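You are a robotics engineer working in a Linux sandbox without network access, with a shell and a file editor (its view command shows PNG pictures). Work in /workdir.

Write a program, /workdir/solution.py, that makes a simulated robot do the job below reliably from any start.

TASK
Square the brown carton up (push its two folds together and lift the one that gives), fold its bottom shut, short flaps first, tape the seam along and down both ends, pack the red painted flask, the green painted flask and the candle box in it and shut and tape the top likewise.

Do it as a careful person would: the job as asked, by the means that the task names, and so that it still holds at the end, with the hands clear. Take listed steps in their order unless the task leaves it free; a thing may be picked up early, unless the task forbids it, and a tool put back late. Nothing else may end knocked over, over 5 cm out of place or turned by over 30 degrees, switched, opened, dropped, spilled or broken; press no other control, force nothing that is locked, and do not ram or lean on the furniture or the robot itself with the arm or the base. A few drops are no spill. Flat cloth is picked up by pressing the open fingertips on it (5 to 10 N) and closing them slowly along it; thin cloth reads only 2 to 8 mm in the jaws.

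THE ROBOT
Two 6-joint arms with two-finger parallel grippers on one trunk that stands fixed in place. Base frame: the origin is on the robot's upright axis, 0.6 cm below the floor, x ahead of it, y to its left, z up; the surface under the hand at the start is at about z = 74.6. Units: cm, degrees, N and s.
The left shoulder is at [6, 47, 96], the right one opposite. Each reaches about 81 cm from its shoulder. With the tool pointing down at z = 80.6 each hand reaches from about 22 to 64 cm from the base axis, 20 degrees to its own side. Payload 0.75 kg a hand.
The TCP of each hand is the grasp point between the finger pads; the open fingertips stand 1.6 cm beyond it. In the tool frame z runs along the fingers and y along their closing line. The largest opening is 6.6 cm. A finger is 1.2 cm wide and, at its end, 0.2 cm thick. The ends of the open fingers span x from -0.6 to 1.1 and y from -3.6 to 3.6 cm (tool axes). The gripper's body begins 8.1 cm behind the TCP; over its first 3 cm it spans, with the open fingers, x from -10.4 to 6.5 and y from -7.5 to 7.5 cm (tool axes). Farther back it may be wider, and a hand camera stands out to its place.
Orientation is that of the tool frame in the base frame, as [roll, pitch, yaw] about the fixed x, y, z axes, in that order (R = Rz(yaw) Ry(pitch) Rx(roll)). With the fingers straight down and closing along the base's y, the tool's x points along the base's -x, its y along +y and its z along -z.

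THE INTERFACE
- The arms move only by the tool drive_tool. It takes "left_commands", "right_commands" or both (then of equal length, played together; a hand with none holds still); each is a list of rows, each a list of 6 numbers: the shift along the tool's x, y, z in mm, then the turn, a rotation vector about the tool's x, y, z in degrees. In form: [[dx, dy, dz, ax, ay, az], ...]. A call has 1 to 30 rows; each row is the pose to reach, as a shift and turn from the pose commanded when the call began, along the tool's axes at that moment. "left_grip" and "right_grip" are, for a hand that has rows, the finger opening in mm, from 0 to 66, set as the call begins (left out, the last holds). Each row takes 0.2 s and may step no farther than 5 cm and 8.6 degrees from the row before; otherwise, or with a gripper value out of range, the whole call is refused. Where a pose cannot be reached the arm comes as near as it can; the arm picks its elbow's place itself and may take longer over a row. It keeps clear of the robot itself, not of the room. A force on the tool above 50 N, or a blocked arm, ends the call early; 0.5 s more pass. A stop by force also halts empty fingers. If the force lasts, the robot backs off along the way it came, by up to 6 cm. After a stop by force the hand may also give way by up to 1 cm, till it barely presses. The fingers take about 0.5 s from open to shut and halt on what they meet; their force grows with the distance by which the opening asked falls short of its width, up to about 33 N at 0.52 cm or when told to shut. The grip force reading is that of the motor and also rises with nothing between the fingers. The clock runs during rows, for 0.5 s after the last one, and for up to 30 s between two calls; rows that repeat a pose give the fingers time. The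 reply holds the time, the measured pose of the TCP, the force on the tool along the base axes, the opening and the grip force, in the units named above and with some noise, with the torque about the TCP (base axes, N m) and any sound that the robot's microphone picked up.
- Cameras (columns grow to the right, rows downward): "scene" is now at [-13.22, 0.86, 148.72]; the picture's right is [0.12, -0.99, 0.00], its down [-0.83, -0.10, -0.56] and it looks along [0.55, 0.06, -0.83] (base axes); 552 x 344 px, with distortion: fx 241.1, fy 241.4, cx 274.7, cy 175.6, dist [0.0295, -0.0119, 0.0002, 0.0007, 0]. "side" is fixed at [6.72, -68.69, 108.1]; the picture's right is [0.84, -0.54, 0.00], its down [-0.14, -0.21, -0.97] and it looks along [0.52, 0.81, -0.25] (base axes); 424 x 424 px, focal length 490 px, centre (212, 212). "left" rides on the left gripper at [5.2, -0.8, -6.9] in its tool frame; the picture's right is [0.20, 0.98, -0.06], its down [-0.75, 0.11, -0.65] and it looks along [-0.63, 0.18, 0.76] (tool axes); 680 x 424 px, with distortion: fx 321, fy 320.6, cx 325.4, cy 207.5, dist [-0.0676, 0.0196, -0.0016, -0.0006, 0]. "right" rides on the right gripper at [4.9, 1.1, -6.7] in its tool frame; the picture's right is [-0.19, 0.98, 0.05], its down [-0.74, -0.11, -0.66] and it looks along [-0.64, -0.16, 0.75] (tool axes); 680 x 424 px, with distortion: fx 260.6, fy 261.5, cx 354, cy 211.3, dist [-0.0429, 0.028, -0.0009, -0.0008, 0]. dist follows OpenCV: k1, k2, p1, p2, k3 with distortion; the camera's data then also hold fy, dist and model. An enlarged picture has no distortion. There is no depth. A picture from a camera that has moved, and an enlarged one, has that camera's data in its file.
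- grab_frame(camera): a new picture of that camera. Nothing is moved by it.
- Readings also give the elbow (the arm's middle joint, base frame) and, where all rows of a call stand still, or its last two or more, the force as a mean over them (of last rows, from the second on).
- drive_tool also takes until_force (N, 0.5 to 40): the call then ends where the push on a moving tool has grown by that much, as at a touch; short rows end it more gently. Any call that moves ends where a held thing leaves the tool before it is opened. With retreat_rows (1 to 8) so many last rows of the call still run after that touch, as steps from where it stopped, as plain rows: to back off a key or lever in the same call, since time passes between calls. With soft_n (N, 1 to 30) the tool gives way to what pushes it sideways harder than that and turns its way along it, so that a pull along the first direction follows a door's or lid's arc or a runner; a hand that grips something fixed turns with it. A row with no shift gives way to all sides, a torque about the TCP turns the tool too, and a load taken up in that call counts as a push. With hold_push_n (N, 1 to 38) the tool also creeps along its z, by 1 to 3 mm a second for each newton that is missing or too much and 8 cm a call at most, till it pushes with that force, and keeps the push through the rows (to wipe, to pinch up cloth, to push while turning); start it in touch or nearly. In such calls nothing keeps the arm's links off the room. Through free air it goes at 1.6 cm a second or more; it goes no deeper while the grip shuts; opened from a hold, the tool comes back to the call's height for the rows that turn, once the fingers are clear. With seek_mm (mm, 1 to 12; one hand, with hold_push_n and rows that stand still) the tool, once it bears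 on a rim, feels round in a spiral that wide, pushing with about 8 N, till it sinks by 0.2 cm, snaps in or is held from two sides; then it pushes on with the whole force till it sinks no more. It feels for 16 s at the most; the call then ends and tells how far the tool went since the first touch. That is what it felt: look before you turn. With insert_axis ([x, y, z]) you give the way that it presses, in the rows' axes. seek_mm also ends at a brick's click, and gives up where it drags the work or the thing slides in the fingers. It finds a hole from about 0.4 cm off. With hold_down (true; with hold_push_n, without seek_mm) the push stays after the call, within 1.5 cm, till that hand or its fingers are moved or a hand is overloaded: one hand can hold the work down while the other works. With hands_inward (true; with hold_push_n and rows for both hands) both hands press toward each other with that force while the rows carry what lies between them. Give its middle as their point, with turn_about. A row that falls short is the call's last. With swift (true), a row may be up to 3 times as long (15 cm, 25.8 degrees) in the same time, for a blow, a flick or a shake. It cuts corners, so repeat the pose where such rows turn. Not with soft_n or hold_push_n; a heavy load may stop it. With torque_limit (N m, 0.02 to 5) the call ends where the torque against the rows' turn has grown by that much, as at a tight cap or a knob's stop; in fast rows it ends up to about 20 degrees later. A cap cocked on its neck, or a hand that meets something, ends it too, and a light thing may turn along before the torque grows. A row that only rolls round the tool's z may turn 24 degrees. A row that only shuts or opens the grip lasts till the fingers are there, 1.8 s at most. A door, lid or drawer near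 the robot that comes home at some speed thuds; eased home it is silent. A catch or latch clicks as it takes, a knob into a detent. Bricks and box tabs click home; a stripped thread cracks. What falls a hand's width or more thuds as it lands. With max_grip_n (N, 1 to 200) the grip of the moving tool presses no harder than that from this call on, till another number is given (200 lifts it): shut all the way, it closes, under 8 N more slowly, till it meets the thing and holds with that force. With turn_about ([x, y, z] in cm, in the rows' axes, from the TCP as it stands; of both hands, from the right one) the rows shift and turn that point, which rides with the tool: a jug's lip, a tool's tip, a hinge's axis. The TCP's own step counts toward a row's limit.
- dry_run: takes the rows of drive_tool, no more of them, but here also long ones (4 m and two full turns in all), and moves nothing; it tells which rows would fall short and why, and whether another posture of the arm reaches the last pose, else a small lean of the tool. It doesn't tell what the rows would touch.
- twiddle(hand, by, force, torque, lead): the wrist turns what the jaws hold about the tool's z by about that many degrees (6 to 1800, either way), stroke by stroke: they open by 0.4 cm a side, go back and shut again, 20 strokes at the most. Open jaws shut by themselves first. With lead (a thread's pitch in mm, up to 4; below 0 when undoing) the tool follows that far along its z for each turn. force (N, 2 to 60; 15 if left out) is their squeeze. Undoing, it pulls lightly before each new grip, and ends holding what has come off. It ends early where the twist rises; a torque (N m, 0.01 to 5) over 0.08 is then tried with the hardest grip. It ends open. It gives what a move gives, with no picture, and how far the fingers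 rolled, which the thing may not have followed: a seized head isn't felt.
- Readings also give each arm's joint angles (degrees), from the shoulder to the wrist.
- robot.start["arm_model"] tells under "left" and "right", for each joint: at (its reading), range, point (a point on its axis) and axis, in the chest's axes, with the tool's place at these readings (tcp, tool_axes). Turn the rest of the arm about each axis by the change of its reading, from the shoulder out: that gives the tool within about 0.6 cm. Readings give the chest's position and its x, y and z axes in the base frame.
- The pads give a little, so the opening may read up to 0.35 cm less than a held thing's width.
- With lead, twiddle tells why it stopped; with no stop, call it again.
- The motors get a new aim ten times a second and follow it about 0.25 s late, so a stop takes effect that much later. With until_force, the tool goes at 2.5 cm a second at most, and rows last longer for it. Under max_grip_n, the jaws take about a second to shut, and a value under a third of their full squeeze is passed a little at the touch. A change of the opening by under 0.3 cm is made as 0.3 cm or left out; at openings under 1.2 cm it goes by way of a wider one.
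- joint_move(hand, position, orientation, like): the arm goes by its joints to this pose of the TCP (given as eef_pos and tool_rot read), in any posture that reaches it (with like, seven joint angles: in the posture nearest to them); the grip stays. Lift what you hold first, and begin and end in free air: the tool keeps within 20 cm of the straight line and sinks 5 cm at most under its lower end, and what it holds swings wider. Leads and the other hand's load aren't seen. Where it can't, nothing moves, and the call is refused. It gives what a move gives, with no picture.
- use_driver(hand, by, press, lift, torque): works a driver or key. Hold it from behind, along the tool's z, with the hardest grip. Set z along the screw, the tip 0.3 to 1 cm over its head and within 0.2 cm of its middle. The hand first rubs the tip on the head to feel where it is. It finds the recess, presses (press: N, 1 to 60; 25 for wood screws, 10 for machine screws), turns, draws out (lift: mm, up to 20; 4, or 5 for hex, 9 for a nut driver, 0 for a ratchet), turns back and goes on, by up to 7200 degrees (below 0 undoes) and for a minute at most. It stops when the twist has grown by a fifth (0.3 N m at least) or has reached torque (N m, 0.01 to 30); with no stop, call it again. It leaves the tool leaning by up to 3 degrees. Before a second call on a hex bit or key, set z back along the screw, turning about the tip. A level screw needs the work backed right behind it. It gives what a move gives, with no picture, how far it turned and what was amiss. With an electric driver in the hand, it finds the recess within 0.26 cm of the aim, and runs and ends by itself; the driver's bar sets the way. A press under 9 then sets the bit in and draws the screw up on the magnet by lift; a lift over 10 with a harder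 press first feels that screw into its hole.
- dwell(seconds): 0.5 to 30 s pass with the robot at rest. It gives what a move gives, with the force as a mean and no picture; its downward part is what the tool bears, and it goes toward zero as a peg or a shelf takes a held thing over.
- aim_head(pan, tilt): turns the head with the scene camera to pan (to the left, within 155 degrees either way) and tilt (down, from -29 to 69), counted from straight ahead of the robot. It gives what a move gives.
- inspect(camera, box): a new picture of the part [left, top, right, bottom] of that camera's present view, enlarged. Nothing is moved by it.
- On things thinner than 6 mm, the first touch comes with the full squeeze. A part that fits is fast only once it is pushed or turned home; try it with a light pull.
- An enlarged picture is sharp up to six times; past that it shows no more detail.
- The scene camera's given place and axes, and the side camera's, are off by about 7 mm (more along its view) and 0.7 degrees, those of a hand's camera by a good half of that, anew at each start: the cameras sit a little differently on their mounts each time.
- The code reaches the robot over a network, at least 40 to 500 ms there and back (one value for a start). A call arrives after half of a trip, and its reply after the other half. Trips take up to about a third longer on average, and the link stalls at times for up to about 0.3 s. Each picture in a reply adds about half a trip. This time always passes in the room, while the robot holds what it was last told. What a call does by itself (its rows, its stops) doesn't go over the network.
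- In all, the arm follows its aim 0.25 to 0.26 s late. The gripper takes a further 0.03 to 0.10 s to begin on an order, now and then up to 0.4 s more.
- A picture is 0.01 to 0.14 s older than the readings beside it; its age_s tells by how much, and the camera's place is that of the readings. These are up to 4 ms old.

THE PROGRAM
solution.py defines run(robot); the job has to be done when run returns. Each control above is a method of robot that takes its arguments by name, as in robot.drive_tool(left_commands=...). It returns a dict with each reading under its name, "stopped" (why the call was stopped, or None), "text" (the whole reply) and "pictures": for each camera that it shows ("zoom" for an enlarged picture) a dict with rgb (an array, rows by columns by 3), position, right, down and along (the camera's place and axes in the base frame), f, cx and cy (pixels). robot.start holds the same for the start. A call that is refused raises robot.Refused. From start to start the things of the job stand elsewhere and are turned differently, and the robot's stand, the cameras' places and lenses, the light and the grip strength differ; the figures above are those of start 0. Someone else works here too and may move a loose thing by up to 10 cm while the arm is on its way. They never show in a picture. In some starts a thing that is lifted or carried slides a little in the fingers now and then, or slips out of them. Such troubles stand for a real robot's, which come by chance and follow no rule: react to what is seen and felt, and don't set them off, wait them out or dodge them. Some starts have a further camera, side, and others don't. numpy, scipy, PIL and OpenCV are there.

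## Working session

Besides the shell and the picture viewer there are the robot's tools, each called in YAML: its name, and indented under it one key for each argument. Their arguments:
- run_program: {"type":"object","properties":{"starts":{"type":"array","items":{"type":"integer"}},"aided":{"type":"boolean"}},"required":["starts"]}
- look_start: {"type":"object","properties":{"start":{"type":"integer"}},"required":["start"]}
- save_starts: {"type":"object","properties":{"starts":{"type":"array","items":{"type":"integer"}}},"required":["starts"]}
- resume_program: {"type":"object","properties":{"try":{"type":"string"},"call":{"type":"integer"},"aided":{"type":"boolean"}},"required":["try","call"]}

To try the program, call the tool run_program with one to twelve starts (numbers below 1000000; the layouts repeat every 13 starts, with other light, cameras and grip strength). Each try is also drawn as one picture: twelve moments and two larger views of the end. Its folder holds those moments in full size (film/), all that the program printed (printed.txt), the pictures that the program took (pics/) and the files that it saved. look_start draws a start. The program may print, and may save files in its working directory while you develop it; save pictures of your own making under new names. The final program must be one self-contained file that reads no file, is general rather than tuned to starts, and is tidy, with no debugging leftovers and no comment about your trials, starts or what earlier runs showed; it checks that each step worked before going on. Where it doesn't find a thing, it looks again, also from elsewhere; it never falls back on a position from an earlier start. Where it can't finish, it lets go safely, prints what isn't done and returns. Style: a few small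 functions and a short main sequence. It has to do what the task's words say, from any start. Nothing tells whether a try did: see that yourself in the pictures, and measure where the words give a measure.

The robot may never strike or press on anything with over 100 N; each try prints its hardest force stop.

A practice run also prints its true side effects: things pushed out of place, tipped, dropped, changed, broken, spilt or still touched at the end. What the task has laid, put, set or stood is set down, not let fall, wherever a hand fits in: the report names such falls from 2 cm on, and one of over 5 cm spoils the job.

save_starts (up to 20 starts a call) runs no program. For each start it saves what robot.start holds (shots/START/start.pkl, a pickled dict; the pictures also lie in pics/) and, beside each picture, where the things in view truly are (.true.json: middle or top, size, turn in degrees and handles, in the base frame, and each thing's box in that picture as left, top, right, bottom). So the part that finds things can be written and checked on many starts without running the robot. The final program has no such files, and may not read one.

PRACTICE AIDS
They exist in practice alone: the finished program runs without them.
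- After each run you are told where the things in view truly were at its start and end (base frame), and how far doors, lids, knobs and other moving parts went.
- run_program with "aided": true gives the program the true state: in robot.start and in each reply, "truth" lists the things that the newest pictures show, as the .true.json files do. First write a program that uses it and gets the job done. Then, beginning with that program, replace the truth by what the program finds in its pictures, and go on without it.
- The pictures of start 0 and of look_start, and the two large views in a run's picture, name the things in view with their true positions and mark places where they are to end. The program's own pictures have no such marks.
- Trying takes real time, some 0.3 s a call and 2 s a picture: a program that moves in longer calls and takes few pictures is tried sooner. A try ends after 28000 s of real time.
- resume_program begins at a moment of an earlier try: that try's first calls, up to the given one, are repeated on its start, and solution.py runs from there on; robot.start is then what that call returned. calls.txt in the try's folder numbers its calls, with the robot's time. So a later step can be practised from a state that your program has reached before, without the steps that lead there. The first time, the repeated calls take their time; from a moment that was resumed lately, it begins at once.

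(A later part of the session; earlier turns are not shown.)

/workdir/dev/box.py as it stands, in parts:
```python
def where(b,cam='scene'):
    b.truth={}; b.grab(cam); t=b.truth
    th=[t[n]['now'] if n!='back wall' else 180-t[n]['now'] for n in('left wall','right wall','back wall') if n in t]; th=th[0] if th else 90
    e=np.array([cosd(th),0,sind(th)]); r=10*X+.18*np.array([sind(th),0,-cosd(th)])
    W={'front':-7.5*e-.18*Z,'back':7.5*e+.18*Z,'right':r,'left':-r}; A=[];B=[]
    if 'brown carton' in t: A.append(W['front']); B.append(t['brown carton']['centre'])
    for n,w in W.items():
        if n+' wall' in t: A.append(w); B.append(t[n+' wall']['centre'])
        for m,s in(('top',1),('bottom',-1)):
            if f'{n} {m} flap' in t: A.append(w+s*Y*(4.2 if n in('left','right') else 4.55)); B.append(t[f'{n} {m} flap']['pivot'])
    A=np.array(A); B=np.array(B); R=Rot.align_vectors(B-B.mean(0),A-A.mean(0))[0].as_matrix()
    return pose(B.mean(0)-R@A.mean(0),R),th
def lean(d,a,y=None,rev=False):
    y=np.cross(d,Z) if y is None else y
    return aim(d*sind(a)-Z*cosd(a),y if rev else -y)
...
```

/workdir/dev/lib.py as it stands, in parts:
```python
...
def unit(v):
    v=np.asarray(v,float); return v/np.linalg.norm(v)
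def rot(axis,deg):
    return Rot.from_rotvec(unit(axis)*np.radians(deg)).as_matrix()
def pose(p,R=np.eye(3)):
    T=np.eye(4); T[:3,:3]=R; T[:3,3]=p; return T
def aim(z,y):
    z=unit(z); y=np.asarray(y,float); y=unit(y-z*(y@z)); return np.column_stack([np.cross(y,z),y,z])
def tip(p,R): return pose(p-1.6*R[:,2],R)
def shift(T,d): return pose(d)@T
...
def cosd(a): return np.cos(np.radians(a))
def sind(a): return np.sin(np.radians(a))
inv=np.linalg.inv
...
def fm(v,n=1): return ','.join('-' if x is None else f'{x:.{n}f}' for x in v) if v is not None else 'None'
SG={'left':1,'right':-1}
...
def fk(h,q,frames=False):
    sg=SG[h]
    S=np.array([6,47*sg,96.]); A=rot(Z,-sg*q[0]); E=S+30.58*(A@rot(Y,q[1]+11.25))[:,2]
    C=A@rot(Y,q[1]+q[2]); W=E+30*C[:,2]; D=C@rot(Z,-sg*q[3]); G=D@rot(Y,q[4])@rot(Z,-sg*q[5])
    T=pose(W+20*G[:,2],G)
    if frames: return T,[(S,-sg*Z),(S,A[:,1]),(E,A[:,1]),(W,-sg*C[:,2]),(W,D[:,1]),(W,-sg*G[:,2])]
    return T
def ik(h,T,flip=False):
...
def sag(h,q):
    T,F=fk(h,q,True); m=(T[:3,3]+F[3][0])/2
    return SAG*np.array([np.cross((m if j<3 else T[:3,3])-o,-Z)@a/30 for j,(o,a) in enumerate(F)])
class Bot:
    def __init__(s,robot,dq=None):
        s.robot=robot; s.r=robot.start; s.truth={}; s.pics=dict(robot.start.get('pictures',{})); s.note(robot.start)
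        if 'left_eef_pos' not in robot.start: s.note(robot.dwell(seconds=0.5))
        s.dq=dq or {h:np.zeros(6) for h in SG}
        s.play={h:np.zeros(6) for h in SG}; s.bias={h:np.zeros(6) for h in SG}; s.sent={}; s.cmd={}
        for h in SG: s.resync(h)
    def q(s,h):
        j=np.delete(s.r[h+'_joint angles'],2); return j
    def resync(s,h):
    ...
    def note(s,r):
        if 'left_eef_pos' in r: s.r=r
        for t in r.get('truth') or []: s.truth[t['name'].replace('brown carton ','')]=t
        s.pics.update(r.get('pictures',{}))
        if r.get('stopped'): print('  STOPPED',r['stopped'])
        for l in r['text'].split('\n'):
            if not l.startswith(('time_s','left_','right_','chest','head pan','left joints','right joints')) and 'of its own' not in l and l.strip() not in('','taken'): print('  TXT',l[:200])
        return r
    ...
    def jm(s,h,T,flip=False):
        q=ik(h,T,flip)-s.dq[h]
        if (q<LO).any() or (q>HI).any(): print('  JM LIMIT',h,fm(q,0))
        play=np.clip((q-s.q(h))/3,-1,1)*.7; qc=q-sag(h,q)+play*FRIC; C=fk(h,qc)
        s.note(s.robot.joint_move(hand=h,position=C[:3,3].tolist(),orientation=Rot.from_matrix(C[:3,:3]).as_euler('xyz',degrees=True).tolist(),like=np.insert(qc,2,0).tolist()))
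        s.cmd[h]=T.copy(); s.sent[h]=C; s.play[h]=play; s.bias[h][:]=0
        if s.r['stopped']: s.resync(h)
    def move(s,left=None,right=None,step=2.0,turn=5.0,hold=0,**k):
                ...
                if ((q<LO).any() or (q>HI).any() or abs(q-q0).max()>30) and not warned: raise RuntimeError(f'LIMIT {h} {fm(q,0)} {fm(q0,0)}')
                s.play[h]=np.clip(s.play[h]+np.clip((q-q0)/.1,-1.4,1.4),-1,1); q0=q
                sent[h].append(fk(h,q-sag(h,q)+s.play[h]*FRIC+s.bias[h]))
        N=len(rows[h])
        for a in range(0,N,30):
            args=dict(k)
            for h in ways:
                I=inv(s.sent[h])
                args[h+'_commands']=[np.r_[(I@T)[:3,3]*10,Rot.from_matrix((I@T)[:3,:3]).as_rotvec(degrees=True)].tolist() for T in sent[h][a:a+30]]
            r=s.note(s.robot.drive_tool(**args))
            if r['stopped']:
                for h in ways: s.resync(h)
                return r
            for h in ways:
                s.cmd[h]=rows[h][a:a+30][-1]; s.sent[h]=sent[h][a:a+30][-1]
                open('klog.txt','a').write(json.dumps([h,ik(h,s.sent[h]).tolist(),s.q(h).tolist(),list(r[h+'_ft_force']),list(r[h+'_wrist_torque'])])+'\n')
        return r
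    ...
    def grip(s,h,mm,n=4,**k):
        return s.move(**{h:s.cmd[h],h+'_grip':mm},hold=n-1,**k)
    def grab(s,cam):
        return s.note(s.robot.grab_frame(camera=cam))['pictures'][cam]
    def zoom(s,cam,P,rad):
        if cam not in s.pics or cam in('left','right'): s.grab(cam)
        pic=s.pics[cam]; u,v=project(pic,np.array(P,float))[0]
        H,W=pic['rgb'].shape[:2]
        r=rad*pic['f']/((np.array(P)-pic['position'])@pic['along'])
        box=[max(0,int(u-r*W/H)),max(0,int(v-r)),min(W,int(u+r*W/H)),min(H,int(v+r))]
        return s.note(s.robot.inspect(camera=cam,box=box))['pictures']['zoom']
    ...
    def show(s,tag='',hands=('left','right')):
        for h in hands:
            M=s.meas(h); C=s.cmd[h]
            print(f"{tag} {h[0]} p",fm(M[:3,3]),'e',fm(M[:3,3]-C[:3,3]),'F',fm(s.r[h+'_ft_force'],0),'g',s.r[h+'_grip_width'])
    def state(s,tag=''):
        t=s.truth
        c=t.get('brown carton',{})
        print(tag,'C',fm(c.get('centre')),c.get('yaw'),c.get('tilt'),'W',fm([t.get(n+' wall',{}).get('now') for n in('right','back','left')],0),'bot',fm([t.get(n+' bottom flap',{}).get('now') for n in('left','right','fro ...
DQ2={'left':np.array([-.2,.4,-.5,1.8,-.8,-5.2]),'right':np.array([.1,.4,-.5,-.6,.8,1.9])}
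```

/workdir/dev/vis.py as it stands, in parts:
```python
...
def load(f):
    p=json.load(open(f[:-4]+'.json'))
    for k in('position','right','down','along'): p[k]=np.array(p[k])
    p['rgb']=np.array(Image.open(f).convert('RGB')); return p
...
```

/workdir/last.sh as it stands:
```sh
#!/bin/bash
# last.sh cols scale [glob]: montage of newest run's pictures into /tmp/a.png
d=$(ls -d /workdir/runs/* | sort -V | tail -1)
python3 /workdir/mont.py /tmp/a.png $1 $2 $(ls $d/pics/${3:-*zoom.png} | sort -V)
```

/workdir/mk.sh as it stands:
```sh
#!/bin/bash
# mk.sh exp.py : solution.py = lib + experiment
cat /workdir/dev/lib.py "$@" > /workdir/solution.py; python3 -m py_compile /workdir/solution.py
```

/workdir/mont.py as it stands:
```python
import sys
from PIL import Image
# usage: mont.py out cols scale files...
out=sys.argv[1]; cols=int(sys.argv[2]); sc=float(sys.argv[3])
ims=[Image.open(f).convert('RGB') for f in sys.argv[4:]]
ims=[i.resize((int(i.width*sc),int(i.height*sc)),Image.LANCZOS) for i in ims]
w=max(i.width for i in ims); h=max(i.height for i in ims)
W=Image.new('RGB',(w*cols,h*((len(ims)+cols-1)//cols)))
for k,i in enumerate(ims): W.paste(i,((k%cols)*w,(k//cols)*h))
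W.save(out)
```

resume_program:
  try: "024_start2"
  call: 59
  aided: true

```text
start 2: the program ran to its end; ended at 129 s after 17 calls; force stops 0; side effects: none; picture: runs/025_start2/film.png
truly, at the start (base frame, cm): brown carton middle [45.2, -2.1, 75.1], turned -90.0 degrees; red painted flask middle [49.3, 22.9, 77.1], turned 73.0 degrees; brown carton inside top [41.2, -2.1, 82.8], turned -90.0 degrees; green painted flask middle [41.1, 27.8, 77.1], turned -84.0 degrees; candle box middle [57.5, 23.0, 77.0], turned -122.0 degrees; order tray middle [49.0, 24.3, 75.8], turned -99.0 degrees; brown carton back bottom flap middle [36.7, -17.1, 76.0], turned to 0.0 degrees (shut 90.0, open 0.0); brown carton front bottom flap middle [36.8, -2.1, 75.1], turned to 0.0 degrees (shut 90.0, open 0.0); brown carton left bottom flap middle [37.2, 0.4, 75.8], turned to 0.0 degrees (shut 90.0, open 0.0); brown carton right bottom flap middle [37.1, -19.6, 75.4], turned to -0.0 degrees (shut 90.0, open 0.0); brown carton back wall middle [45.1, -17.1, 76.0], turned to 178.0 degrees (shut 90.0, open 0.0); brown carton left wall middle [45.2, 0.4, 75.8], turned to 2.0 degrees (shut 90.0, open 0.0); brown carton back top flap middle [53.5, -17.2, 76.0], turned to 0.0 degrees (shut 90.0, open 0.0); brown carton left top flap middle [53.2, 0.3, 75.8], turned to 0.0 degrees (shut 90.0, open 0.0); brown carton front top flap middle [53.6, -2.2, 75.1], turned to 0.0 degrees (shut 90.0, open 0.0); checked cloth middle [71.2, 49.9, 77.0], its own corners [[78.0, 49.3, 78.0], [76.5, 41.9, 75.1], [77.1, 43.8, 77.8], [67.5, 60.9, 75.0]], 22% lying open
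truly, at the end (base frame, cm): brown carton middle [35.0, -6.0, 87.1], turned -87.0 degrees; red painted flask middle [49.3, 22.9, 77.1], turned 73.0 degrees; brown carton inside top [42.6, -5.6, 91.0], turned -87.0 degrees; green painted flask middle [41.1, 27.8, 77.1], turned -84.0 degrees; candle box middle [57.5, 23.0, 77.0], turned -122.0 degrees; brown carton left bottom flap middle [42.2, 0.7, 92.8], turned to 66.3 degrees (shut 90.0, open 0.0); brown carton right bottom flap middle [43.1, -12.6, 92.6], turned to 69.4 degrees (shut 90.0, open 0.0); brown carton right wall middle [43.1, -16.1, 87.1], turned to 87.6 degrees (shut 90.0, open 0.0); brown carton left wall middle [42.2, 4.2, 87.1], turned to 87.6 degrees (shut 90.0, open 0.0); brown carton back bottom flap middle [50.4, -5.9, 95.5], turned to -1.4 degrees (shut 90.0, open 0.0); brown carton front bottom flap middle [34.9, -6.0, 95.5], turned to -0.7 degrees (shut 90.0, open 0.0); brown carton back wall middle [50.3, -5.9, 87.1], turned to 92.4 degrees (shut 90.0, open 0.0); brown carton right top flap middle [43.1, -16.1, 79.1], turned to 0.0 degrees (shut 90.0, open 0.0); brown carton left top flap middle [42.2, 4.2, 79.1], turned to 0.0 degrees (shut 90.0, open 0.0); brown carton back top flap middle [50.3, -5.9, 78.7], turned to -0.3 degrees (shut 90.0, open 0.0); brown carton front top flap middle [35.1, -6.0, 78.7], turned to 1.4 degrees (shut 90.0, open 0.0)
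truly, parts that move: brown carton back bottom flap turns from 90 (shut) to 0 (open) degrees: 0 at the start, -1.7 to 0.9 on the way, -1.4 at the end; brown carton front bottom flap turns from 90 (shut) to 0 (open) degrees: 0 at the start, -0.7 to 1.2 on the way, -0.7 at the end; brown carton left bottom flap turns from 90 (shut) to 0 (open) degrees: 0 at the start, 0 to 125.2 on the way, 66.3 at the end; brown carton right bottom flap turns from 90 (shut) to 0 (open) degrees: -0 at the start, -0 to 130.7 on the way, 69.4 at the end; brown carton back wall turns from 90 (shut) to 0 (open) degrees: 178 at the start, 91.4 to 178 on the way, 92.4 at the end; brown carton left wall turns from 90 (shut) to 0 (open) degrees: 2 at the start, 2 to 88.6 on the way, 87.6 at the end; brown carton back top flap turns from 90 (shut) to 0 (open) degrees: 0 at the start, -1 to 0.1 on the way, -0.3 at the end; brown carton left top flap turns from 90 (shut) to 0 (open) degrees: 0 at the start, 0 to 0 on the way, 0 at the end
100 l p 43.3,-0.3,92.9 e 0.6,0.2,0.6 F -3,6,2 g 0.0
100 r p 44.1,-12.3,92.7 e 0.6,-0.3,0.4 F -4,-5,4 g 0.0
100 C 35.8,-6.0,87.1 -87.0 90 W 87,93,87 bot 85,92,-1,-1 top 0,0,3,-0
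rel l p 42.6,4.4,97.3 e -0.1,-0.0,-0.2 F 8,-6,-0 g 0.0
rel r p 43.3,-16.8,97.4 e -0.3,0.2,-0.1 F 8,4,-0 g 0.0
rel C 35.2,-6.1,87.1 -87.0 90 W 87,93,87 bot 44,48,-1,-1 top 0,0,2,-1
135 l p 42.6,0.2,89.9 e -0.1,-0.5,0.3 F 2,-3,4 g 0.0
135 r p 43.6,-12.9,89.9 e -0.0,0.3,0.3 F 2,1,7 g 0.0
135 C 35.0,-6.0,87.1 -87.0 90 W 87,93,87 bot 125,131,-1,-1 top 0,0,2,-1
rel l p 42.7,2.5,96.9 e -0.0,-0.2,-0.2 F 8,-8,-1 g 0.0
rel r p 43.6,-15.1,97.1 e -0.0,0.1,-0.1 F 8,6,-1 g 0.0
rel C 35.0,-6.0,87.1 -87.0 90 W 88,92,88 bot 66,69,-1,-1 top 0,0,1,-0
```

```bash
cd /workdir && ./last.sh 4 .9
```

```text
(no output)
```

View /tmp/a.png

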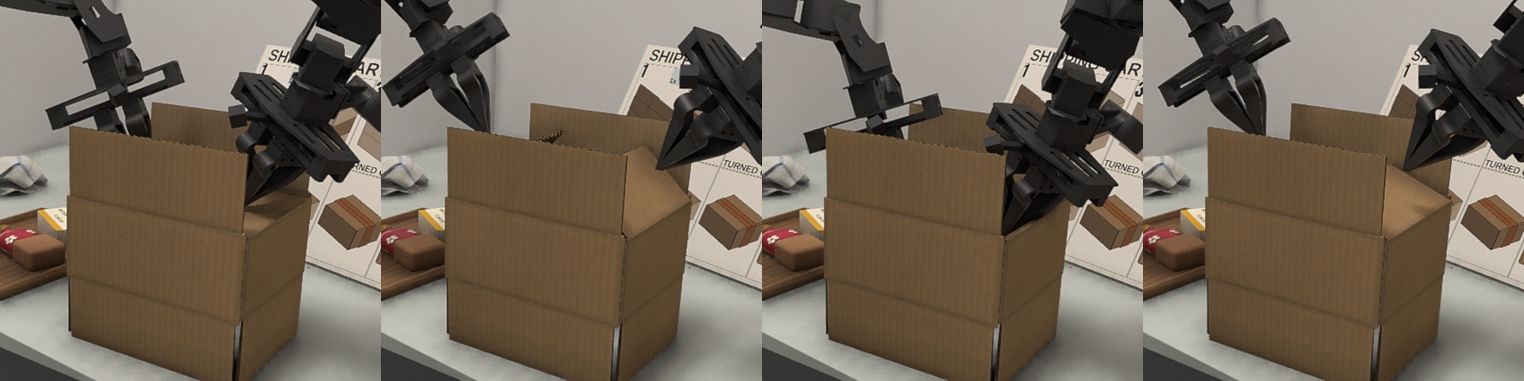

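```bash
cd /workdir && cat > dev/e7.py <<'EOF'
def run(robot):
    b=Bot(robot,DQ2); table=74.9
    C,th=where(b); c=C[:3,3]; u=C[:3,0]; e=C[:3,:3]@[cosd(th),0,sind(th)]; n=unit(u-e*(u@e))
    def look(tag,pic=1):
        if pic: b.show(tag); b.zoom('side',c+5*Z,20)
        b.grab('scene'); b.state(tag)
    def at(h,a,r=5,gap=0):
        o=-SG[h]*n; H=c-SG[h]*u*10.18+4.2*Z
        t=np.interp(a,[0,90,135],[40,25,20])
        return tip(H+r*(Z*cosd(a)-o*sind(a))+(.4+gap)*(o*cosd(a)+Z*sind(a)),lean(-o,t,rev=True)@rot(Z,65*SG[h]))
    def sweep(a0,a1): b.move(**{h:[at(h,a) for a in np.linspace(a0,a1,7)] for h in SG},step=.7)
    for w in(0,25):
        sweep(30,135)
        if w: b.note(robot.dwell(seconds=w))
        look(135,0); sweep(135,30); look('rel',0)
    b.move(**{h:shift(b.cmd[h],7*Z) for h in SG})
    def at(h,a,r=5,gap=0):
        o=-SG[h]*C[:3,2]; H=c-SG[h]*e*7.68+4.55*Z
        return tip(H+r*(Z*cosd(a)-o*sind(a))+(.4+gap)*(o*cosd(a)+Z*sind(a)),lean(SG[h]*u,45,rev=True))
    for h in SG: b.jm(h,shift(at(h,0,gap=2.5),5*Z))
    b.move(**{h:at(h,0,gap=2.5) for h in SG})
    for a in(0,30,60): sweep(a,a+32); look(a+32)
    sweep(90,20); look('rel')
EOF
./mk.sh dev/box.py dev/e7.py
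```

```text
(no output)
```

resume_program:
  try: "025_start2"
  call: 76
  aided: true

```text
start 2: the program ran to its end; ended at 191 s after 27 calls; force stops 0; side effects: carton back bottom is still touched; carton front bottom is still touched; picture: runs/026_start2/film.png
truly, at the start (base frame, cm): brown carton middle [45.2, -2.1, 75.1], turned -90.0 degrees; red painted flask middle [49.3, 22.9, 77.1], turned 73.0 degrees; brown carton inside top [41.2, -2.1, 82.8], turned -90.0 degrees; green painted flask middle [41.1, 27.8, 77.1], turned -84.0 degrees; candle box middle [57.5, 23.0, 77.0], turned -122.0 degrees; order tray middle [49.0, 24.3, 75.8], turned -99.0 degrees; brown carton back bottom flap middle [36.7, -17.1, 76.0], turned to 0.0 degrees (shut 90.0, open 0.0); brown carton front bottom flap middle [36.8, -2.1, 75.1], turned to 0.0 degrees (shut 90.0, open 0.0); brown carton left bottom flap middle [37.2, 0.4, 75.8], turned to 0.0 degrees (shut 90.0, open 0.0); brown carton right bottom flap middle [37.1, -19.6, 75.4], turned to -0.0 degrees (shut 90.0, open 0.0); brown carton back wall middle [45.1, -17.1, 76.0], turned to 178.0 degrees (shut 90.0, open 0.0); brown carton left wall middle [45.2, 0.4, 75.8], turned to 2.0 degrees (shut 90.0, open 0.0); brown carton back top flap middle [53.5, -17.2, 76.0], turned to 0.0 degrees (shut 90.0, open 0.0); brown carton left top flap middle [53.2, 0.3, 75.8], turned to 0.0 degrees (shut 90.0, open 0.0); brown carton front top flap middle [53.6, -2.2, 75.1], turned to 0.0 degrees (shut 90.0, open 0.0); checked cloth middle [71.2, 49.9, 77.0], its own corners [[78.0, 49.3, 78.0], [76.5, 41.9, 75.1], [77.1, 43.8, 77.8], [67.5, 60.9, 75.0]], 22% lying open
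truly, at the end (base frame, cm): brown carton middle [35.9, -4.9, 87.1], turned -105.0 degrees; red painted flask middle [49.3, 22.9, 77.1], turned 73.0 degrees; brown carton inside top [43.0, -6.9, 91.5], turned -105.0 degrees; green painted flask middle [41.1, 27.8, 77.1], turned -84.0 degrees; candle box middle [57.5, 23.0, 77.0], turned -122.0 degrees; brown carton back bottom flap middle [49.8, -8.6, 96.3], turned to 6.8 degrees (shut 90.0, open 0.0); brown carton front bottom flap middle [36.0, -4.9, 95.4], turned to 9.6 degrees (shut 90.0, open 0.0); brown carton back wall middle [50.7, -8.9, 88.0], turned to 89.6 degrees (shut 90.0, open 0.0); brown carton left bottom flap middle [44.8, -0.5, 92.9], turned to 71.0 degrees (shut 90.0, open 0.0); brown carton right bottom flap middle [41.2, -13.0, 92.6], turned to 76.5 degrees (shut 90.0, open 0.0); brown carton left wall middle [46.0, 2.9, 87.5], turned to 90.4 degrees (shut 90.0, open 0.0); brown carton right wall middle [40.6, -16.7, 87.5], turned to 90.4 degrees (shut 90.0, open 0.0); brown carton back top flap middle [51.2, -9.0, 79.6], turned to 0.2 degrees (shut 90.0, open 0.0); brown carton front top flap middle [36.5, -5.0, 78.7], turned to 1.0 degrees (shut 90.0, open 0.0); brown carton left top flap middle [46.5, 2.8, 79.6], turned to 0.0 degrees (shut 90.0, open 0.0); brown carton right top flap middle [41.1, -16.8, 79.6], turned to 0.0 degrees (shut 90.0, open 0.0)
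truly, parts that move: brown carton back bottom flap turns from 90 (shut) to 0 (open) degrees: 0 at the start, -1.4 to 7 on the way, 6.8 at the end; brown carton front bottom flap turns from 90 (shut) to 0 (open) degrees: 0 at the start, -0.7 to 10.1 on the way, 9.6 at the end; brown carton left bottom flap turns from 90 (shut) to 0 (open) degrees: 0 at the start, 0 to 125.2 on the way, 71 at the end; brown carton right bottom flap turns from 90 (shut) to 0 (open) degrees: -0 at the start, -0 to 130.7 on the way, 76.5 at the end; brown carton back wall turns from 90 (shut) to 0 (open) degrees: 178 at the start, 89.5 to 178 on the way, 89.6 at the end; brown carton left wall turns from 90 (shut) to 0 (open) degrees: 2 at the start, 2 to 90.5 on the way, 90.4 at the end; brown carton back top flap turns from 90 (shut) to 0 (open) degrees: 0 at the start, -1 to 4.1 on the way, 0.2 at the end; brown carton left top flap turns from 90 (shut) to 0 (open) degrees: 0 at the start, 0 to 0 on the way, 0 at the end
135 C 34.5,-5.7,87.1 -87.0 90 W 87,93,87 bot 118,126,-1,-1 top 0,0,2,-0
rel C 34.7,-5.8,87.1 -88.0 90 W 87,93,87 bot 67,71,-1,-1 top 0,0,1,1
135 C 34.3,-5.5,87.1 -88.0 90 W 87,93,87 bot 119,128,-1,-1 top 0,0,2,0
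rel C 34.6,-5.6,87.1 -89.0 90 W 88,92,88 bot 69,77,-1,-1 top 0,0,1,1
32 l p 35.5,-5.7,97.8 e -1.7,-1.0,0.5 F -13,14,4 g 0.0
32 r p 50.7,-9.6,97.6 e 2.6,-2.5,0.4 F 18,0,3 g 0.0
32 C 35.3,-5.2,87.1 -106.0 90 W 90,90,90 bot 70,77,9,6 top 0,0,0,1
62 l p 35.9,-6.6,97.7 e -3.2,-1.9,2.2 F -19,19,15 g 0.0
62 r p 50.8,-11.1,97.8 e 4.6,-3.9,2.3 F 23,-2,11 g 0.0
62 C 35.7,-6.0,87.1 -109.0 90 W 90,90,90 bot 70,77,10,7 top 0,0,-1,1
92 l p 36.4,-7.1,97.5 e -3.5,-2.5,4.5 F -19,19,28 g 0.0
92 r p 51.5,-11.9,96.7 e 6.1,-4.6,3.7 F 21,-9,24 g 0.0
92 C 36.1,-6.4,87.1 -110.0 90 W 90,90,90 bot 71,77,10,7 top 0,0,-3,4
rel l p 35.4,-5.2,97.6 e -0.9,-0.4,0.0 F 3,-6,-0 g 0.0
rel r p 50.7,-9.0,97.4 e 1.6,-1.9,-0.2 F -6,-7,-2 g 0.0
rel C 35.9,-4.9,87.1 -105.0 86 W 90,90,90 bot 71,76,10,7 top 0,0,1,0
```

```bash
cd /workdir && ./last.sh 4 .9
```

```text
(no output)
```

View /tmp/a.png

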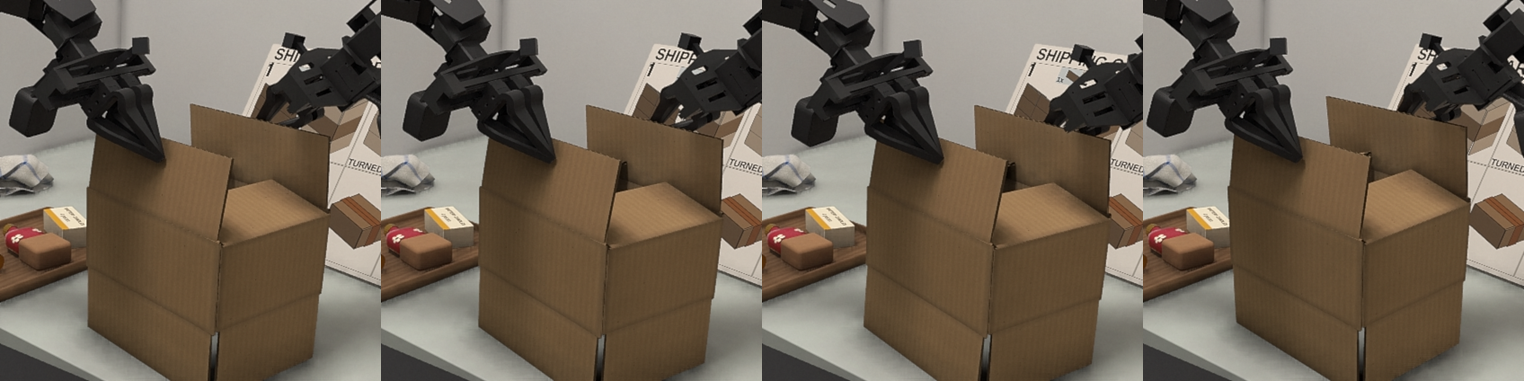

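```bash
cd /workdir
cat > dev/e7.py <<'EOF'
def run(robot):
    b=Bot(robot,DQ2); table=74.9
    C,th=where(b); c=C[:3,3]; u=C[:3,0]; e=C[:3,:3]@[cosd(th),0,sind(th)]; n=unit(u-e*(u@e))
    def look(tag,pic=1):
        if pic: b.show(tag); b.zoom('side',c+5*Z,20)
        b.grab('scene'); b.state(tag)
    def on(o,w,hz,a,r,gap=0): return c+o*w+hz*Z+r*(Z*cosd(a)-o*sind(a))+(.4+gap)*(o*cosd(a)+Z*sind(a))
    RA=aim(-Z,Y); PA=c+3.3*e+4.2*Z
    b.move(right=shift(b.cmd['right'],6*Z),left=shift(b.cmd['left'],6*Z+4*Y))
    RA=aim(-Z,-u)
    b.jm('right',tip(PA+5*Z+u,RA)); b.grip('right',66)
    b.move(right=[tip(PA+3*Z,RA),tip(PA,RA)],step=.7); look('hold')
    RB=lean(unit(e+u*.8),55,rev=True)
    b.jm('left',tip(on(-e,7.68,4.55,0,12,3),RB)); b.move(left=tip(on(-e,7.68,4.55,0,6.8,1.5),RB))
    for A in((0,15,30),(45,60,75,90)):
        b.move(left=[tip(on(-e,7.68,4.55,a,6.5-a/90),RB) for a in A],step=.7); look(A[-1])
    b.move(left=tip(on(-e,7.68,4.55,90,5.5,-1.5),RB)); b.move(right=tip(PA+9*Z+3*u,lean(-u,15)@rot(Z,90)) if 0 else tip(PA+8*Z+3*u,rot(e,15)@RA)); look('out')
EOF
./mk.sh dev/box.py dev/e7.py
```

```text
(no output)
```

resume_program:
  try: "025_start2"
  call: 76
  aided: true

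```text
start 2: the program crashed; ended at 133 s after 3 calls; force stops 0; side effects: none; picture: runs/027_start2/film.png
truly, at the start (base frame, cm): brown carton middle [45.2, -2.1, 75.1], turned -90.0 degrees; red painted flask middle [49.3, 22.9, 77.1], turned 73.0 degrees; brown carton inside top [41.2, -2.1, 82.8], turned -90.0 degrees; green painted flask middle [41.1, 27.8, 77.1], turned -84.0 degrees; candle box middle [57.5, 23.0, 77.0], turned -122.0 degrees; order tray middle [49.0, 24.3, 75.8], turned -99.0 degrees; brown carton back bottom flap middle [36.7, -17.1, 76.0], turned to 0.0 degrees (shut 90.0, open 0.0); brown carton front bottom flap middle [36.8, -2.1, 75.1], turned to 0.0 degrees (shut 90.0, open 0.0); brown carton left bottom flap middle [37.2, 0.4, 75.8], turned to 0.0 degrees (shut 90.0, open 0.0); brown carton right bottom flap middle [37.1, -19.6, 75.4], turned to -0.0 degrees (shut 90.0, open 0.0); brown carton back wall middle [45.1, -17.1, 76.0], turned to 178.0 degrees (shut 90.0, open 0.0); brown carton left wall middle [45.2, 0.4, 75.8], turned to 2.0 degrees (shut 90.0, open 0.0); brown carton back top flap middle [53.5, -17.2, 76.0], turned to 0.0 degrees (shut 90.0, open 0.0); brown carton left top flap middle [53.2, 0.3, 75.8], turned to 0.0 degrees (shut 90.0, open 0.0); brown carton front top flap middle [53.6, -2.2, 75.1], turned to 0.0 degrees (shut 90.0, open 0.0); checked cloth middle [71.2, 49.9, 77.0], its own corners [[78.0, 49.3, 78.0], [76.5, 41.9, 75.1], [77.1, 43.8, 77.8], [67.5, 60.9, 75.0]], 22% lying open
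truly, at the end (base frame, cm): brown carton middle [35.0, -6.0, 87.1], turned -87.0 degrees; red painted flask middle [49.3, 22.9, 77.1], turned 73.0 degrees; brown carton inside top [42.6, -5.6, 91.0], turned -87.0 degrees; green painted flask middle [41.1, 27.8, 77.1], turned -84.0 degrees; candle box middle [57.5, 23.0, 77.0], turned -122.0 degrees; brown carton back bottom flap middle [50.4, -5.9, 95.5], turned to -1.4 degrees (shut 90.0, open 0.0); brown carton right bottom flap middle [43.1, -12.6, 92.6], turned to 69.4 degrees (shut 90.0, open 0.0); brown carton left bottom flap middle [42.2, 0.7, 92.8], turned to 66.3 degrees (shut 90.0, open 0.0); brown carton front bottom flap middle [34.9, -6.0, 95.5], turned to -0.7 degrees (shut 90.0, open 0.0); brown carton back wall middle [50.3, -5.9, 87.1], turned to 92.4 degrees (shut 90.0, open 0.0); brown carton right wall middle [43.1, -16.1, 87.1], turned to 87.6 degrees (shut 90.0, open 0.0); brown carton left wall middle [42.2, 4.2, 87.1], turned to 87.6 degrees (shut 90.0, open 0.0); brown carton back top flap middle [50.3, -5.9, 78.7], turned to -0.3 degrees (shut 90.0, open 0.0); brown carton right top flap middle [43.1, -16.1, 79.1], turned to 0.0 degrees (shut 90.0, open 0.0); brown carton front top flap middle [35.1, -6.0, 78.7], turned to 1.4 degrees (shut 90.0, open 0.0); order tray middle [49.0, 24.3, 75.8], turned -99.0 degrees
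truly, parts that move: brown carton back bottom flap turns from 90 (shut) to 0 (open) degrees: 0 at the start, -1.4 to 0 on the way, -1.4 at the end; brown carton front bottom flap turns from 90 (shut) to 0 (open) degrees: 0 at the start, -0.7 to 0 on the way, -0.7 at the end; brown carton left bottom flap turns from 90 (shut) to 0 (open) degrees: 0 at the start, 0 to 66.3 on the way, 66.3 at the end; brown carton right bottom flap turns from 90 (shut) to 0 (open) degrees: -0 at the start, -0 to 69.4 on the way, 69.4 at the end; brown carton back wall turns from 90 (shut) to 0 (open) degrees: 178 at the start, 92.4 to 178 on the way, 92.4 at the end; brown carton left wall turns from 90 (shut) to 0 (open) degrees: 2 at the start, 2 to 87.6 on the way, 87.6 at the end; brown carton back top flap turns from 90 (shut) to 0 (open) degrees: 0 at the start, -0.3 to 0 on the way, -0.3 at the end; brown carton left top flap turns from 90 (shut) to 0 (open) degrees: 0 at the start, 0 to 0 on the way, 0 at the end
  JM LIMIT right 45,56,14,1,109,41
Traceback (most recent call last):
  File "solution.py", line 185, in run
    b.jm('right',tip(PA+5*Z+u,RA)); b.grip('right',66)
                                    ~~~~~~^^^^^^^^^^^^
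  File "solution.py", line 120, in grip
    return s.move(**{h:s.cmd[h],h+'_grip':mm},hold=n-1,**k)
           ~~~~~~^^^^^^^^^^^^^^^^^^^^^^^^^^^^^^^^^^^^^^^^^^
  File "solution.py", line 97, in move
    if ((q<LO).any() or (q>HI).any() or abs(q-q0).max()>30) and not warned: raise RuntimeError(f'LIMIT {h} {fm(q,0)} {fm(q0,0)}')
                                                                            ^^^^^^^^^^^^^^^^^^^^^^^^^^^^^^^^^^^^^^^^^^^^^^^^^^^^^
RuntimeError: LIMIT right 45,56,14,1,109,41 45,56,14,1,109,41
```

```bash
cd /workdir && ./last.sh 4 .9
```

```text
ls: cannot access '/workdir/runs/027_start2/pics/*zoom.png': No such file or directory
Traceback (most recent call last):
  File "/workdir/mont.py", line 7, in <module>
    w=max(i.width for i in ims); h=max(i.height for i in ims)
ValueError: max() iterable argument is empty
```

View /tmp/a.png

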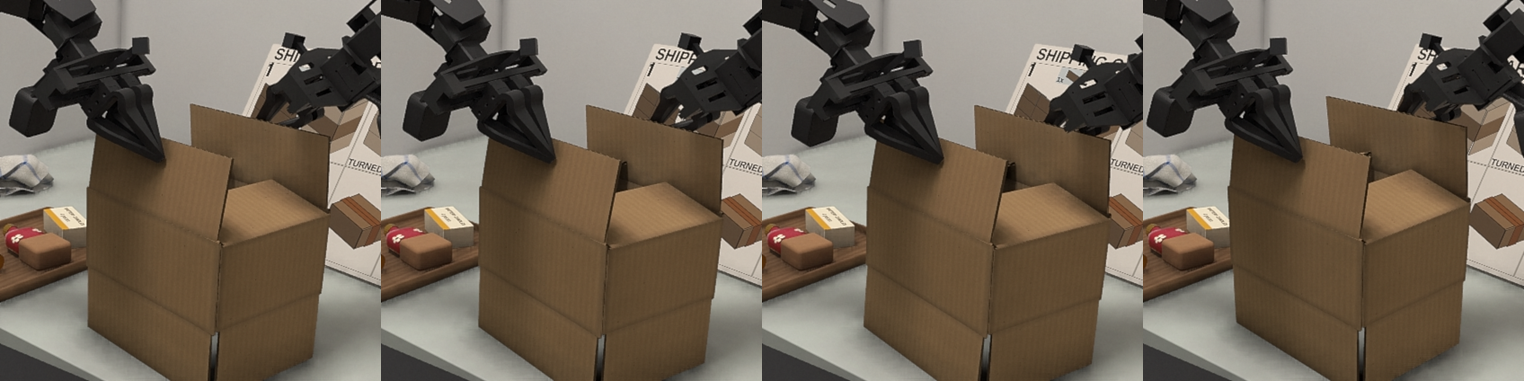

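```bash
cd /workdir && cat > fake.py <<'EOF'
import sys,pickle,copy,runpy,os,glob
sys.path.insert(0,'/workdir/dev')
from lib import *
class Fake:
    class Refused(Exception): pass
    def __init__(s,f):
        s.r=pickle.load(open(f,'rb')); s.r['text']=''; s.r['stopped']=None; s.start=s.r
        s.T={h:fk(h,np.delete(s.r[h+'_joint angles'],2)) for h in SG}
        for k in('zoom','left','right','side'): s.r['pictures'].setdefault(k,s.r['pictures']['scene'])
    def out(s):
        r=dict(s.r)
        for h in SG: q=ik(h,s.T[h]); r[h+'_joint angles']=np.insert(q+sag(h,q),2,0)
        return r
    def drive_tool(s,**k):
        for h in SG:
            if h+'_commands' in k: d=np.array(k[h+'_commands'][-1]); s.T[h]=s.T[h]@pose(d[:3]/10,Rot.from_rotvec(d[3:],degrees=True).as_matrix())
        return s.out()
    def joint_move(s,hand,position,orientation,like=None):
        s.T[hand]=pose(position,Rot.from_euler('xyz',orientation,degrees=True).as_matrix()); return s.out()
    def __getattr__(s,n): return lambda **k:s.out()
f=sorted(glob.glob('/workdir/runs/*/'+(sys.argv[1] if len(sys.argv)>1 else 'first')+'.pkl'))[-1]
os.chdir('/tmp'); import io,contextlib
o=io.StringIO()
try:
    with contextlib.redirect_stdout(o): runpy.run_path('/workdir/solution.py')['run'](Fake(f))
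    print('ok',[l for l in o.getvalue().split('\n') if 'LIMIT' in l or l.startswith('#')])
except Exception as e:
    import traceback; print([l for l in o.getvalue().split('\n') if 'LIMIT' in l or l.startswith('#')]); print([t.line[:110] for t in traceback.extract_tb(e.__traceback__)[1:-1]],repr(e))
EOF
python3 - <<'EOF'
s=open('dev/box.py').read()
s=s.replace("b.truth={}; b.grab(cam); t=b.truth\n","""b.truth={}; b.grab(cam); t=b.truth
    import pickle,os
    for f in('first.pkl','last.pkl')[os.path.exists('first.pkl'):]: pickle.dump(dict(b.r,truth=list(t.values()),pictures=b.pics),open(f,'wb'))
""")
open('dev/box.py','w').write(s)
s=open('dev/e7.py').read()
s=s.replace("b.jm('right',tip(PA+5*Z+u,RA))","b.jm('right',tip(PA+5*Z+u,rot(e,15)@RA))").replace("tip(PA+3*Z,RA),tip(PA,RA)","tip(PA+3*Z,rot(e,8)@RA),tip(PA,rot(e,5)@RA)")
open('dev/e7.py','w').write(s)
EOF
./mk.sh dev/box.py dev/e7.py
```

```text
(no output)
```

resume_program:
  try: "025_start2"
  call: 76
  aided: true

```text
start 2: the program ran to its end; ended at 151 s after 20 calls; force stops 0; side effects: carton is still touched; picture: runs/028_start2/film.png
truly, at the start (base frame, cm): brown carton middle [45.2, -2.1, 75.1], turned -90.0 degrees; red painted flask middle [49.3, 22.9, 77.1], turned 73.0 degrees; brown carton inside top [41.2, -2.1, 82.8], turned -90.0 degrees; green painted flask middle [41.1, 27.8, 77.1], turned -84.0 degrees; candle box middle [57.5, 23.0, 77.0], turned -122.0 degrees; order tray middle [49.0, 24.3, 75.8], turned -99.0 degrees; brown carton back bottom flap middle [36.7, -17.1, 76.0], turned to 0.0 degrees (shut 90.0, open 0.0); brown carton front bottom flap middle [36.8, -2.1, 75.1], turned to 0.0 degrees (shut 90.0, open 0.0); brown carton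 left bottom flap middle [37.2, 0.4, 75.8], turned to 0.0 degrees (shut 90.0, open 0.0); brown carton right bottom flap middle [37.1, -19.6, 75.4], turned to -0.0 degrees (shut 90.0, open 0.0); brown carton back wall middle [45.1, -17.1, 76.0], turned to 178.0 degrees (shut 90.0, open 0.0); brown carton left wall middle [45.2, 0.4, 75.8], turned to 2.0 degrees (shut 90.0, open 0.0); brown carton back top flap middle [53.5, -17.2, 76.0], turned to 0.0 degrees (shut 90.0, open 0.0); brown carton left top flap middle [53.2, 0.3, 75.8], turned to 0.0 degrees (shut 90.0, open 0.0); brown carton front top flap middle [53.6, -2.2, 75.1], turned to 0.0 degrees (shut 90.0, open 0.0); checked cloth middle [71.2, 49.9, 77.0], its own corners [[78.0, 49.3, 78.0], [76.5, 41.9, 75.1], [77.1, 43.8, 77.8], [67.5, 60.9, 75.0]], 22% lying open
truly, at the end (base frame, cm): brown carton middle [40.8, -5.4, 87.1], turned -88.0 degrees; red painted flask middle [49.3, 22.9, 77.1], turned 73.0 degrees; brown carton inside top [48.5, -5.1, 91.0], turned -88.0 degrees; green painted flask middle [41.1, 27.8, 77.1], turned -84.0 degrees; candle box middle [57.5, 23.0, 77.0], turned -122.0 degrees; brown carton front bottom flap middle [41.2, -5.3, 95.4], turned to 6.0 degrees (shut 90.0, open 0.0); brown carton right bottom flap middle [48.8, -11.9, 92.6], turned to 69.4 degrees (shut 90.0, open 0.0); brown carton left bottom flap middle [48.2, 1.2, 92.2], turned to 75.2 degrees (shut 90.0, open 0.0); brown carton back bottom flap middle [56.3, -5.2, 95.5], turned to -1.3 degrees (shut 90.0, open 0.0); brown carton front top flap middle [40.7, -5.4, 78.7], turned to -1.7 degrees (shut 90.0, open 0.0); brown carton left wall middle [48.2, 4.9, 87.1], turned to 88.8 degrees (shut 90.0, open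 0.0); brown carton right wall middle [48.8, -15.4, 87.1], turned to 88.8 degrees (shut 90.0, open 0.0); brown carton back wall middle [56.2, -5.2, 87.1], turned to 91.2 degrees (shut 90.0, open 0.0); brown carton left top flap middle [48.2, 4.9, 79.1], turned to 0.0 degrees (shut 90.0, open 0.0); brown carton right top flap middle [48.8, -15.4, 79.1], turned to 0.0 degrees (shut 90.0, open 0.0); brown carton back top flap middle [56.1, -5.2, 78.7], turned to 1.9 degrees (shut 90.0, open 0.0)
truly, parts that move: brown carton back bottom flap turns from 90 (shut) to 0 (open) degrees: 0 at the start, -1.4 to 0 on the way, -1.3 at the end; brown carton front bottom flap turns from 90 (shut) to 0 (open) degrees: 0 at the start, -0.7 to 13.1 on the way, 6 at the end; brown carton left bottom flap turns from 90 (shut) to 0 (open) degrees: 0 at the start, 0 to 89.3 on the way, 75.2 at the end; brown carton right bottom flap turns from 90 (shut) to 0 (open) degrees: -0 at the start, -0 to 94.2 on the way, 69.4 at the end; brown carton back wall turns from 90 (shut) to 0 (open) degrees: 178 at the start, 90.6 to 178 on the way, 91.2 at the end; brown carton left wall turns from 90 (shut) to 0 (open) degrees: 2 at the start, 2 to 89.4 on the way, 88.8 at the end; brown carton back top flap turns from 90 (shut) to 0 (open) degrees: 0 at the start, -0.3 to 3.4 on the way, 1.9 at the end; brown carton left top flap turns from 90 (shut) to 0 (open) degrees: 0 at the start, 0 to 0 on the way, 0 at the end
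hold l p 42.8,7.1,103.6 e 0.1,0.5,0.7 F 2,-2,-3 g 0.0
hold r p 46.1,-6.3,92.8 e 0.1,-0.2,-0.1 F -2,-4,3 g 6.52
hold C 35.1,-5.6,87.1 -88.0 90 W 88,92,88 bot 88,93,-1,-1 top 0,0,1,0
30 l p 35.8,-6.0,98.8 e -0.9,-0.8,0.7 F -5,8,5 g 0.0
30 r p 46.4,-6.6,92.8 e 0.4,-0.5,-0.1 F -3,-3,2 g 6.59
30 C 35.5,-6.4,87.1 -87.0 90 W 89,91,89 bot 89,94,13,-1 top 0,0,0,2
90 l p 37.1,-6.8,93.4 e -2.3,-1.6,0.5 F -5,-3,6 g 0.0
90 r p 46.4,-6.6,92.7 e 0.5,-0.5,-0.2 F -3,-5,1 g 6.59
90 C 37.9,-6.6,87.1 -83.0 90 W 87,93,87 bot 89,94,12,-1 top 0,0,-1,3
out l p 39.5,-5.2,91.4 e 0.0,-0.0,-0.1 F -1,1,3 g 0.0
out r p 46.2,-9.2,100.5 e 0.1,0.1,-0.3 F 12,10,2 g 6.55
out C 40.8,-5.4,87.1 -88.0 90 W 89,91,89 bot 75,69,6,-1 top 0,0,-2,2
```

```bash
cd /workdir && sed -i 's/RA=aim(-Z,-u)/RA=aim(-Z,u)/' dev/e7.py && ./mk.sh dev/box.py dev/e7.py && python3 fake.py && ./last.sh 4 .9
```

```text
ok []
```

View /tmp/a.png

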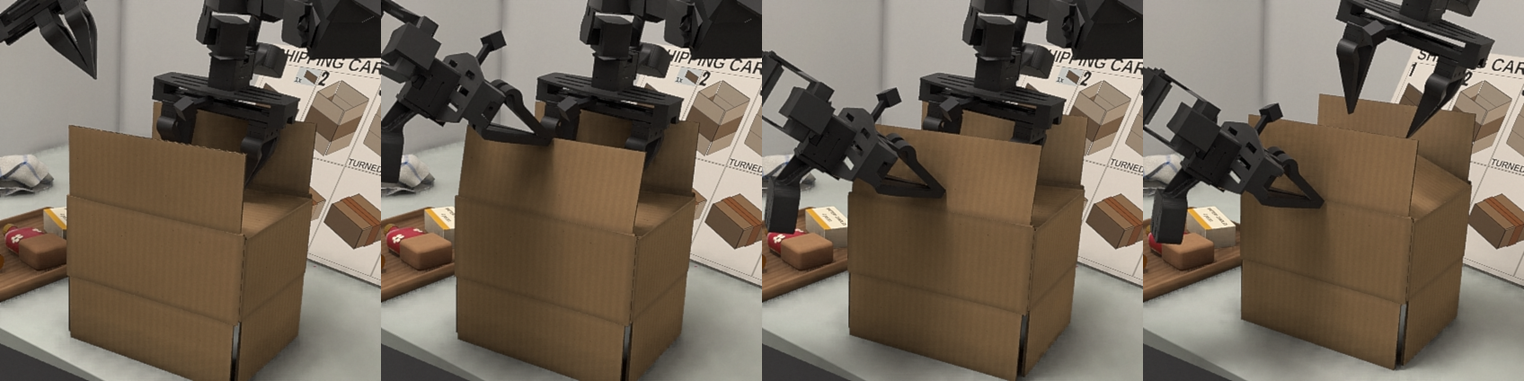

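```bash
cd /workdir && cat > dev/an4.py <<'EOF'
import sys,pickle,glob; sys.path.insert(0,'dev')
from lib import *
L=pickle.load(open('runs/015_start2/log.pkl','rb'))
for f in glob.glob('runs/*/klog.txt'): L+=[json.loads(l) for l in open(f)]
for hh in SG:
  D=[];Tq=[];G=[]
  for h,qc,q,F,M in L:
    if h!=hh: continue
    q=np.array(q); T,fr=fk(h,q,True)
    tq=np.array([ (np.cross(T[:3,3]-o,F)+100*np.array(M))@a for o,a in fr])
    D.append(q-qc);Tq.append(tq);G.append(sag(h,q))
  D=np.array(D);Tq=np.array(Tq);G=np.array(G)
  for j in range(6):
    A=np.c_[D[:,j],np.ones(len(D)),G[:,j]]; x=np.linalg.lstsq(A,Tq[:,j],rcond=None)[0]
    print(hh,j,len(D),'K',fm(x),'rms',round(np.std(A@x-Tq[:,j]),1),'range',fm([D[:,j].min(),D[:,j].max()]))
EOF
python3 dev/an4.py
```

```text
left 0 37 K 126.2,-18.8,0.0 rms 58.9 range -2.2,3.7
left 1 37 K 252.5,575.7,-804.4 rms 180.6 range -3.3,2.3
left 2 37 K 192.0,85.8,-536.5 rms 106.5 range -0.9,2.1
left 3 37 K 46.7,-8.0,-75.0 rms 37.7 range -0.8,1.1
left 4 37 K 80.9,-34.4,686.2 rms 109.7 range -0.8,1.2
left 5 37 K 6.4,-1.8,0.0 rms 6.7 range -1.4,0.9
right 0 36 K 131.1,-3.6,0.0 rms 80.7 range -7.3,0.7
right 1 36 K 149.3,477.1,-640.4 rms 207.6 range -1.9,2.5
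right 2 36 K 346.6,271.2,-1110.5 rms 125.4 range -2.1,1.8
right 3 36 K 91.2,-15.6,-117.8 rms 48.6 range -1.5,1.1
right 4 36 K 112.8,22.3,-1724.4 rms 155.5 range -1.5,0.3
right 5 36 K 8.4,-0.2,0.0 rms 6.4 range -2.6,1.1
```

```bash
cd /workdir && cat >> dev/an4.py <<'EOF'
print()
A=[];y=[]
for h,qc,q,F,M in L:
    q=np.array(q); T,fr=fk(h,q,True)
    if q[2]<30 or abs(q[4])<25: continue
    J=np.array([np.r_[np.cross(a,T[:3,3]-o),a] for o,a in fr]); Ji=inv(J)
    A.append(np.c_[Ji*(q-qc),-(Ji*sag(h,q))[:,1:5]]); y.append(np.r_[F,100*np.array(M)])
A=np.array(A); y=np.array(y)
for sl in(slice(0,3),slice(3,6)):
    a=A[:,sl].reshape(-1,10); yy=y[:,sl].ravel(); x=np.linalg.lstsq(a,yy,rcond=None)[0]; print(fm(x),np.std(a@x-yy),np.std(yy))
EOF
python3 dev/an4.py | tail -2
```

```text
85.9,185.3,110.6,-137.6,-195.5,20.8,135.7,95.0,-357.8,-1019.1 3.6237523550482864 6.6125492428938175
12.2,-3.9,17.8,7.9,-15.0,1.5,-101.2,-114.0,-100.1,-140.2 12.011331830569382 16.74665589932902
```

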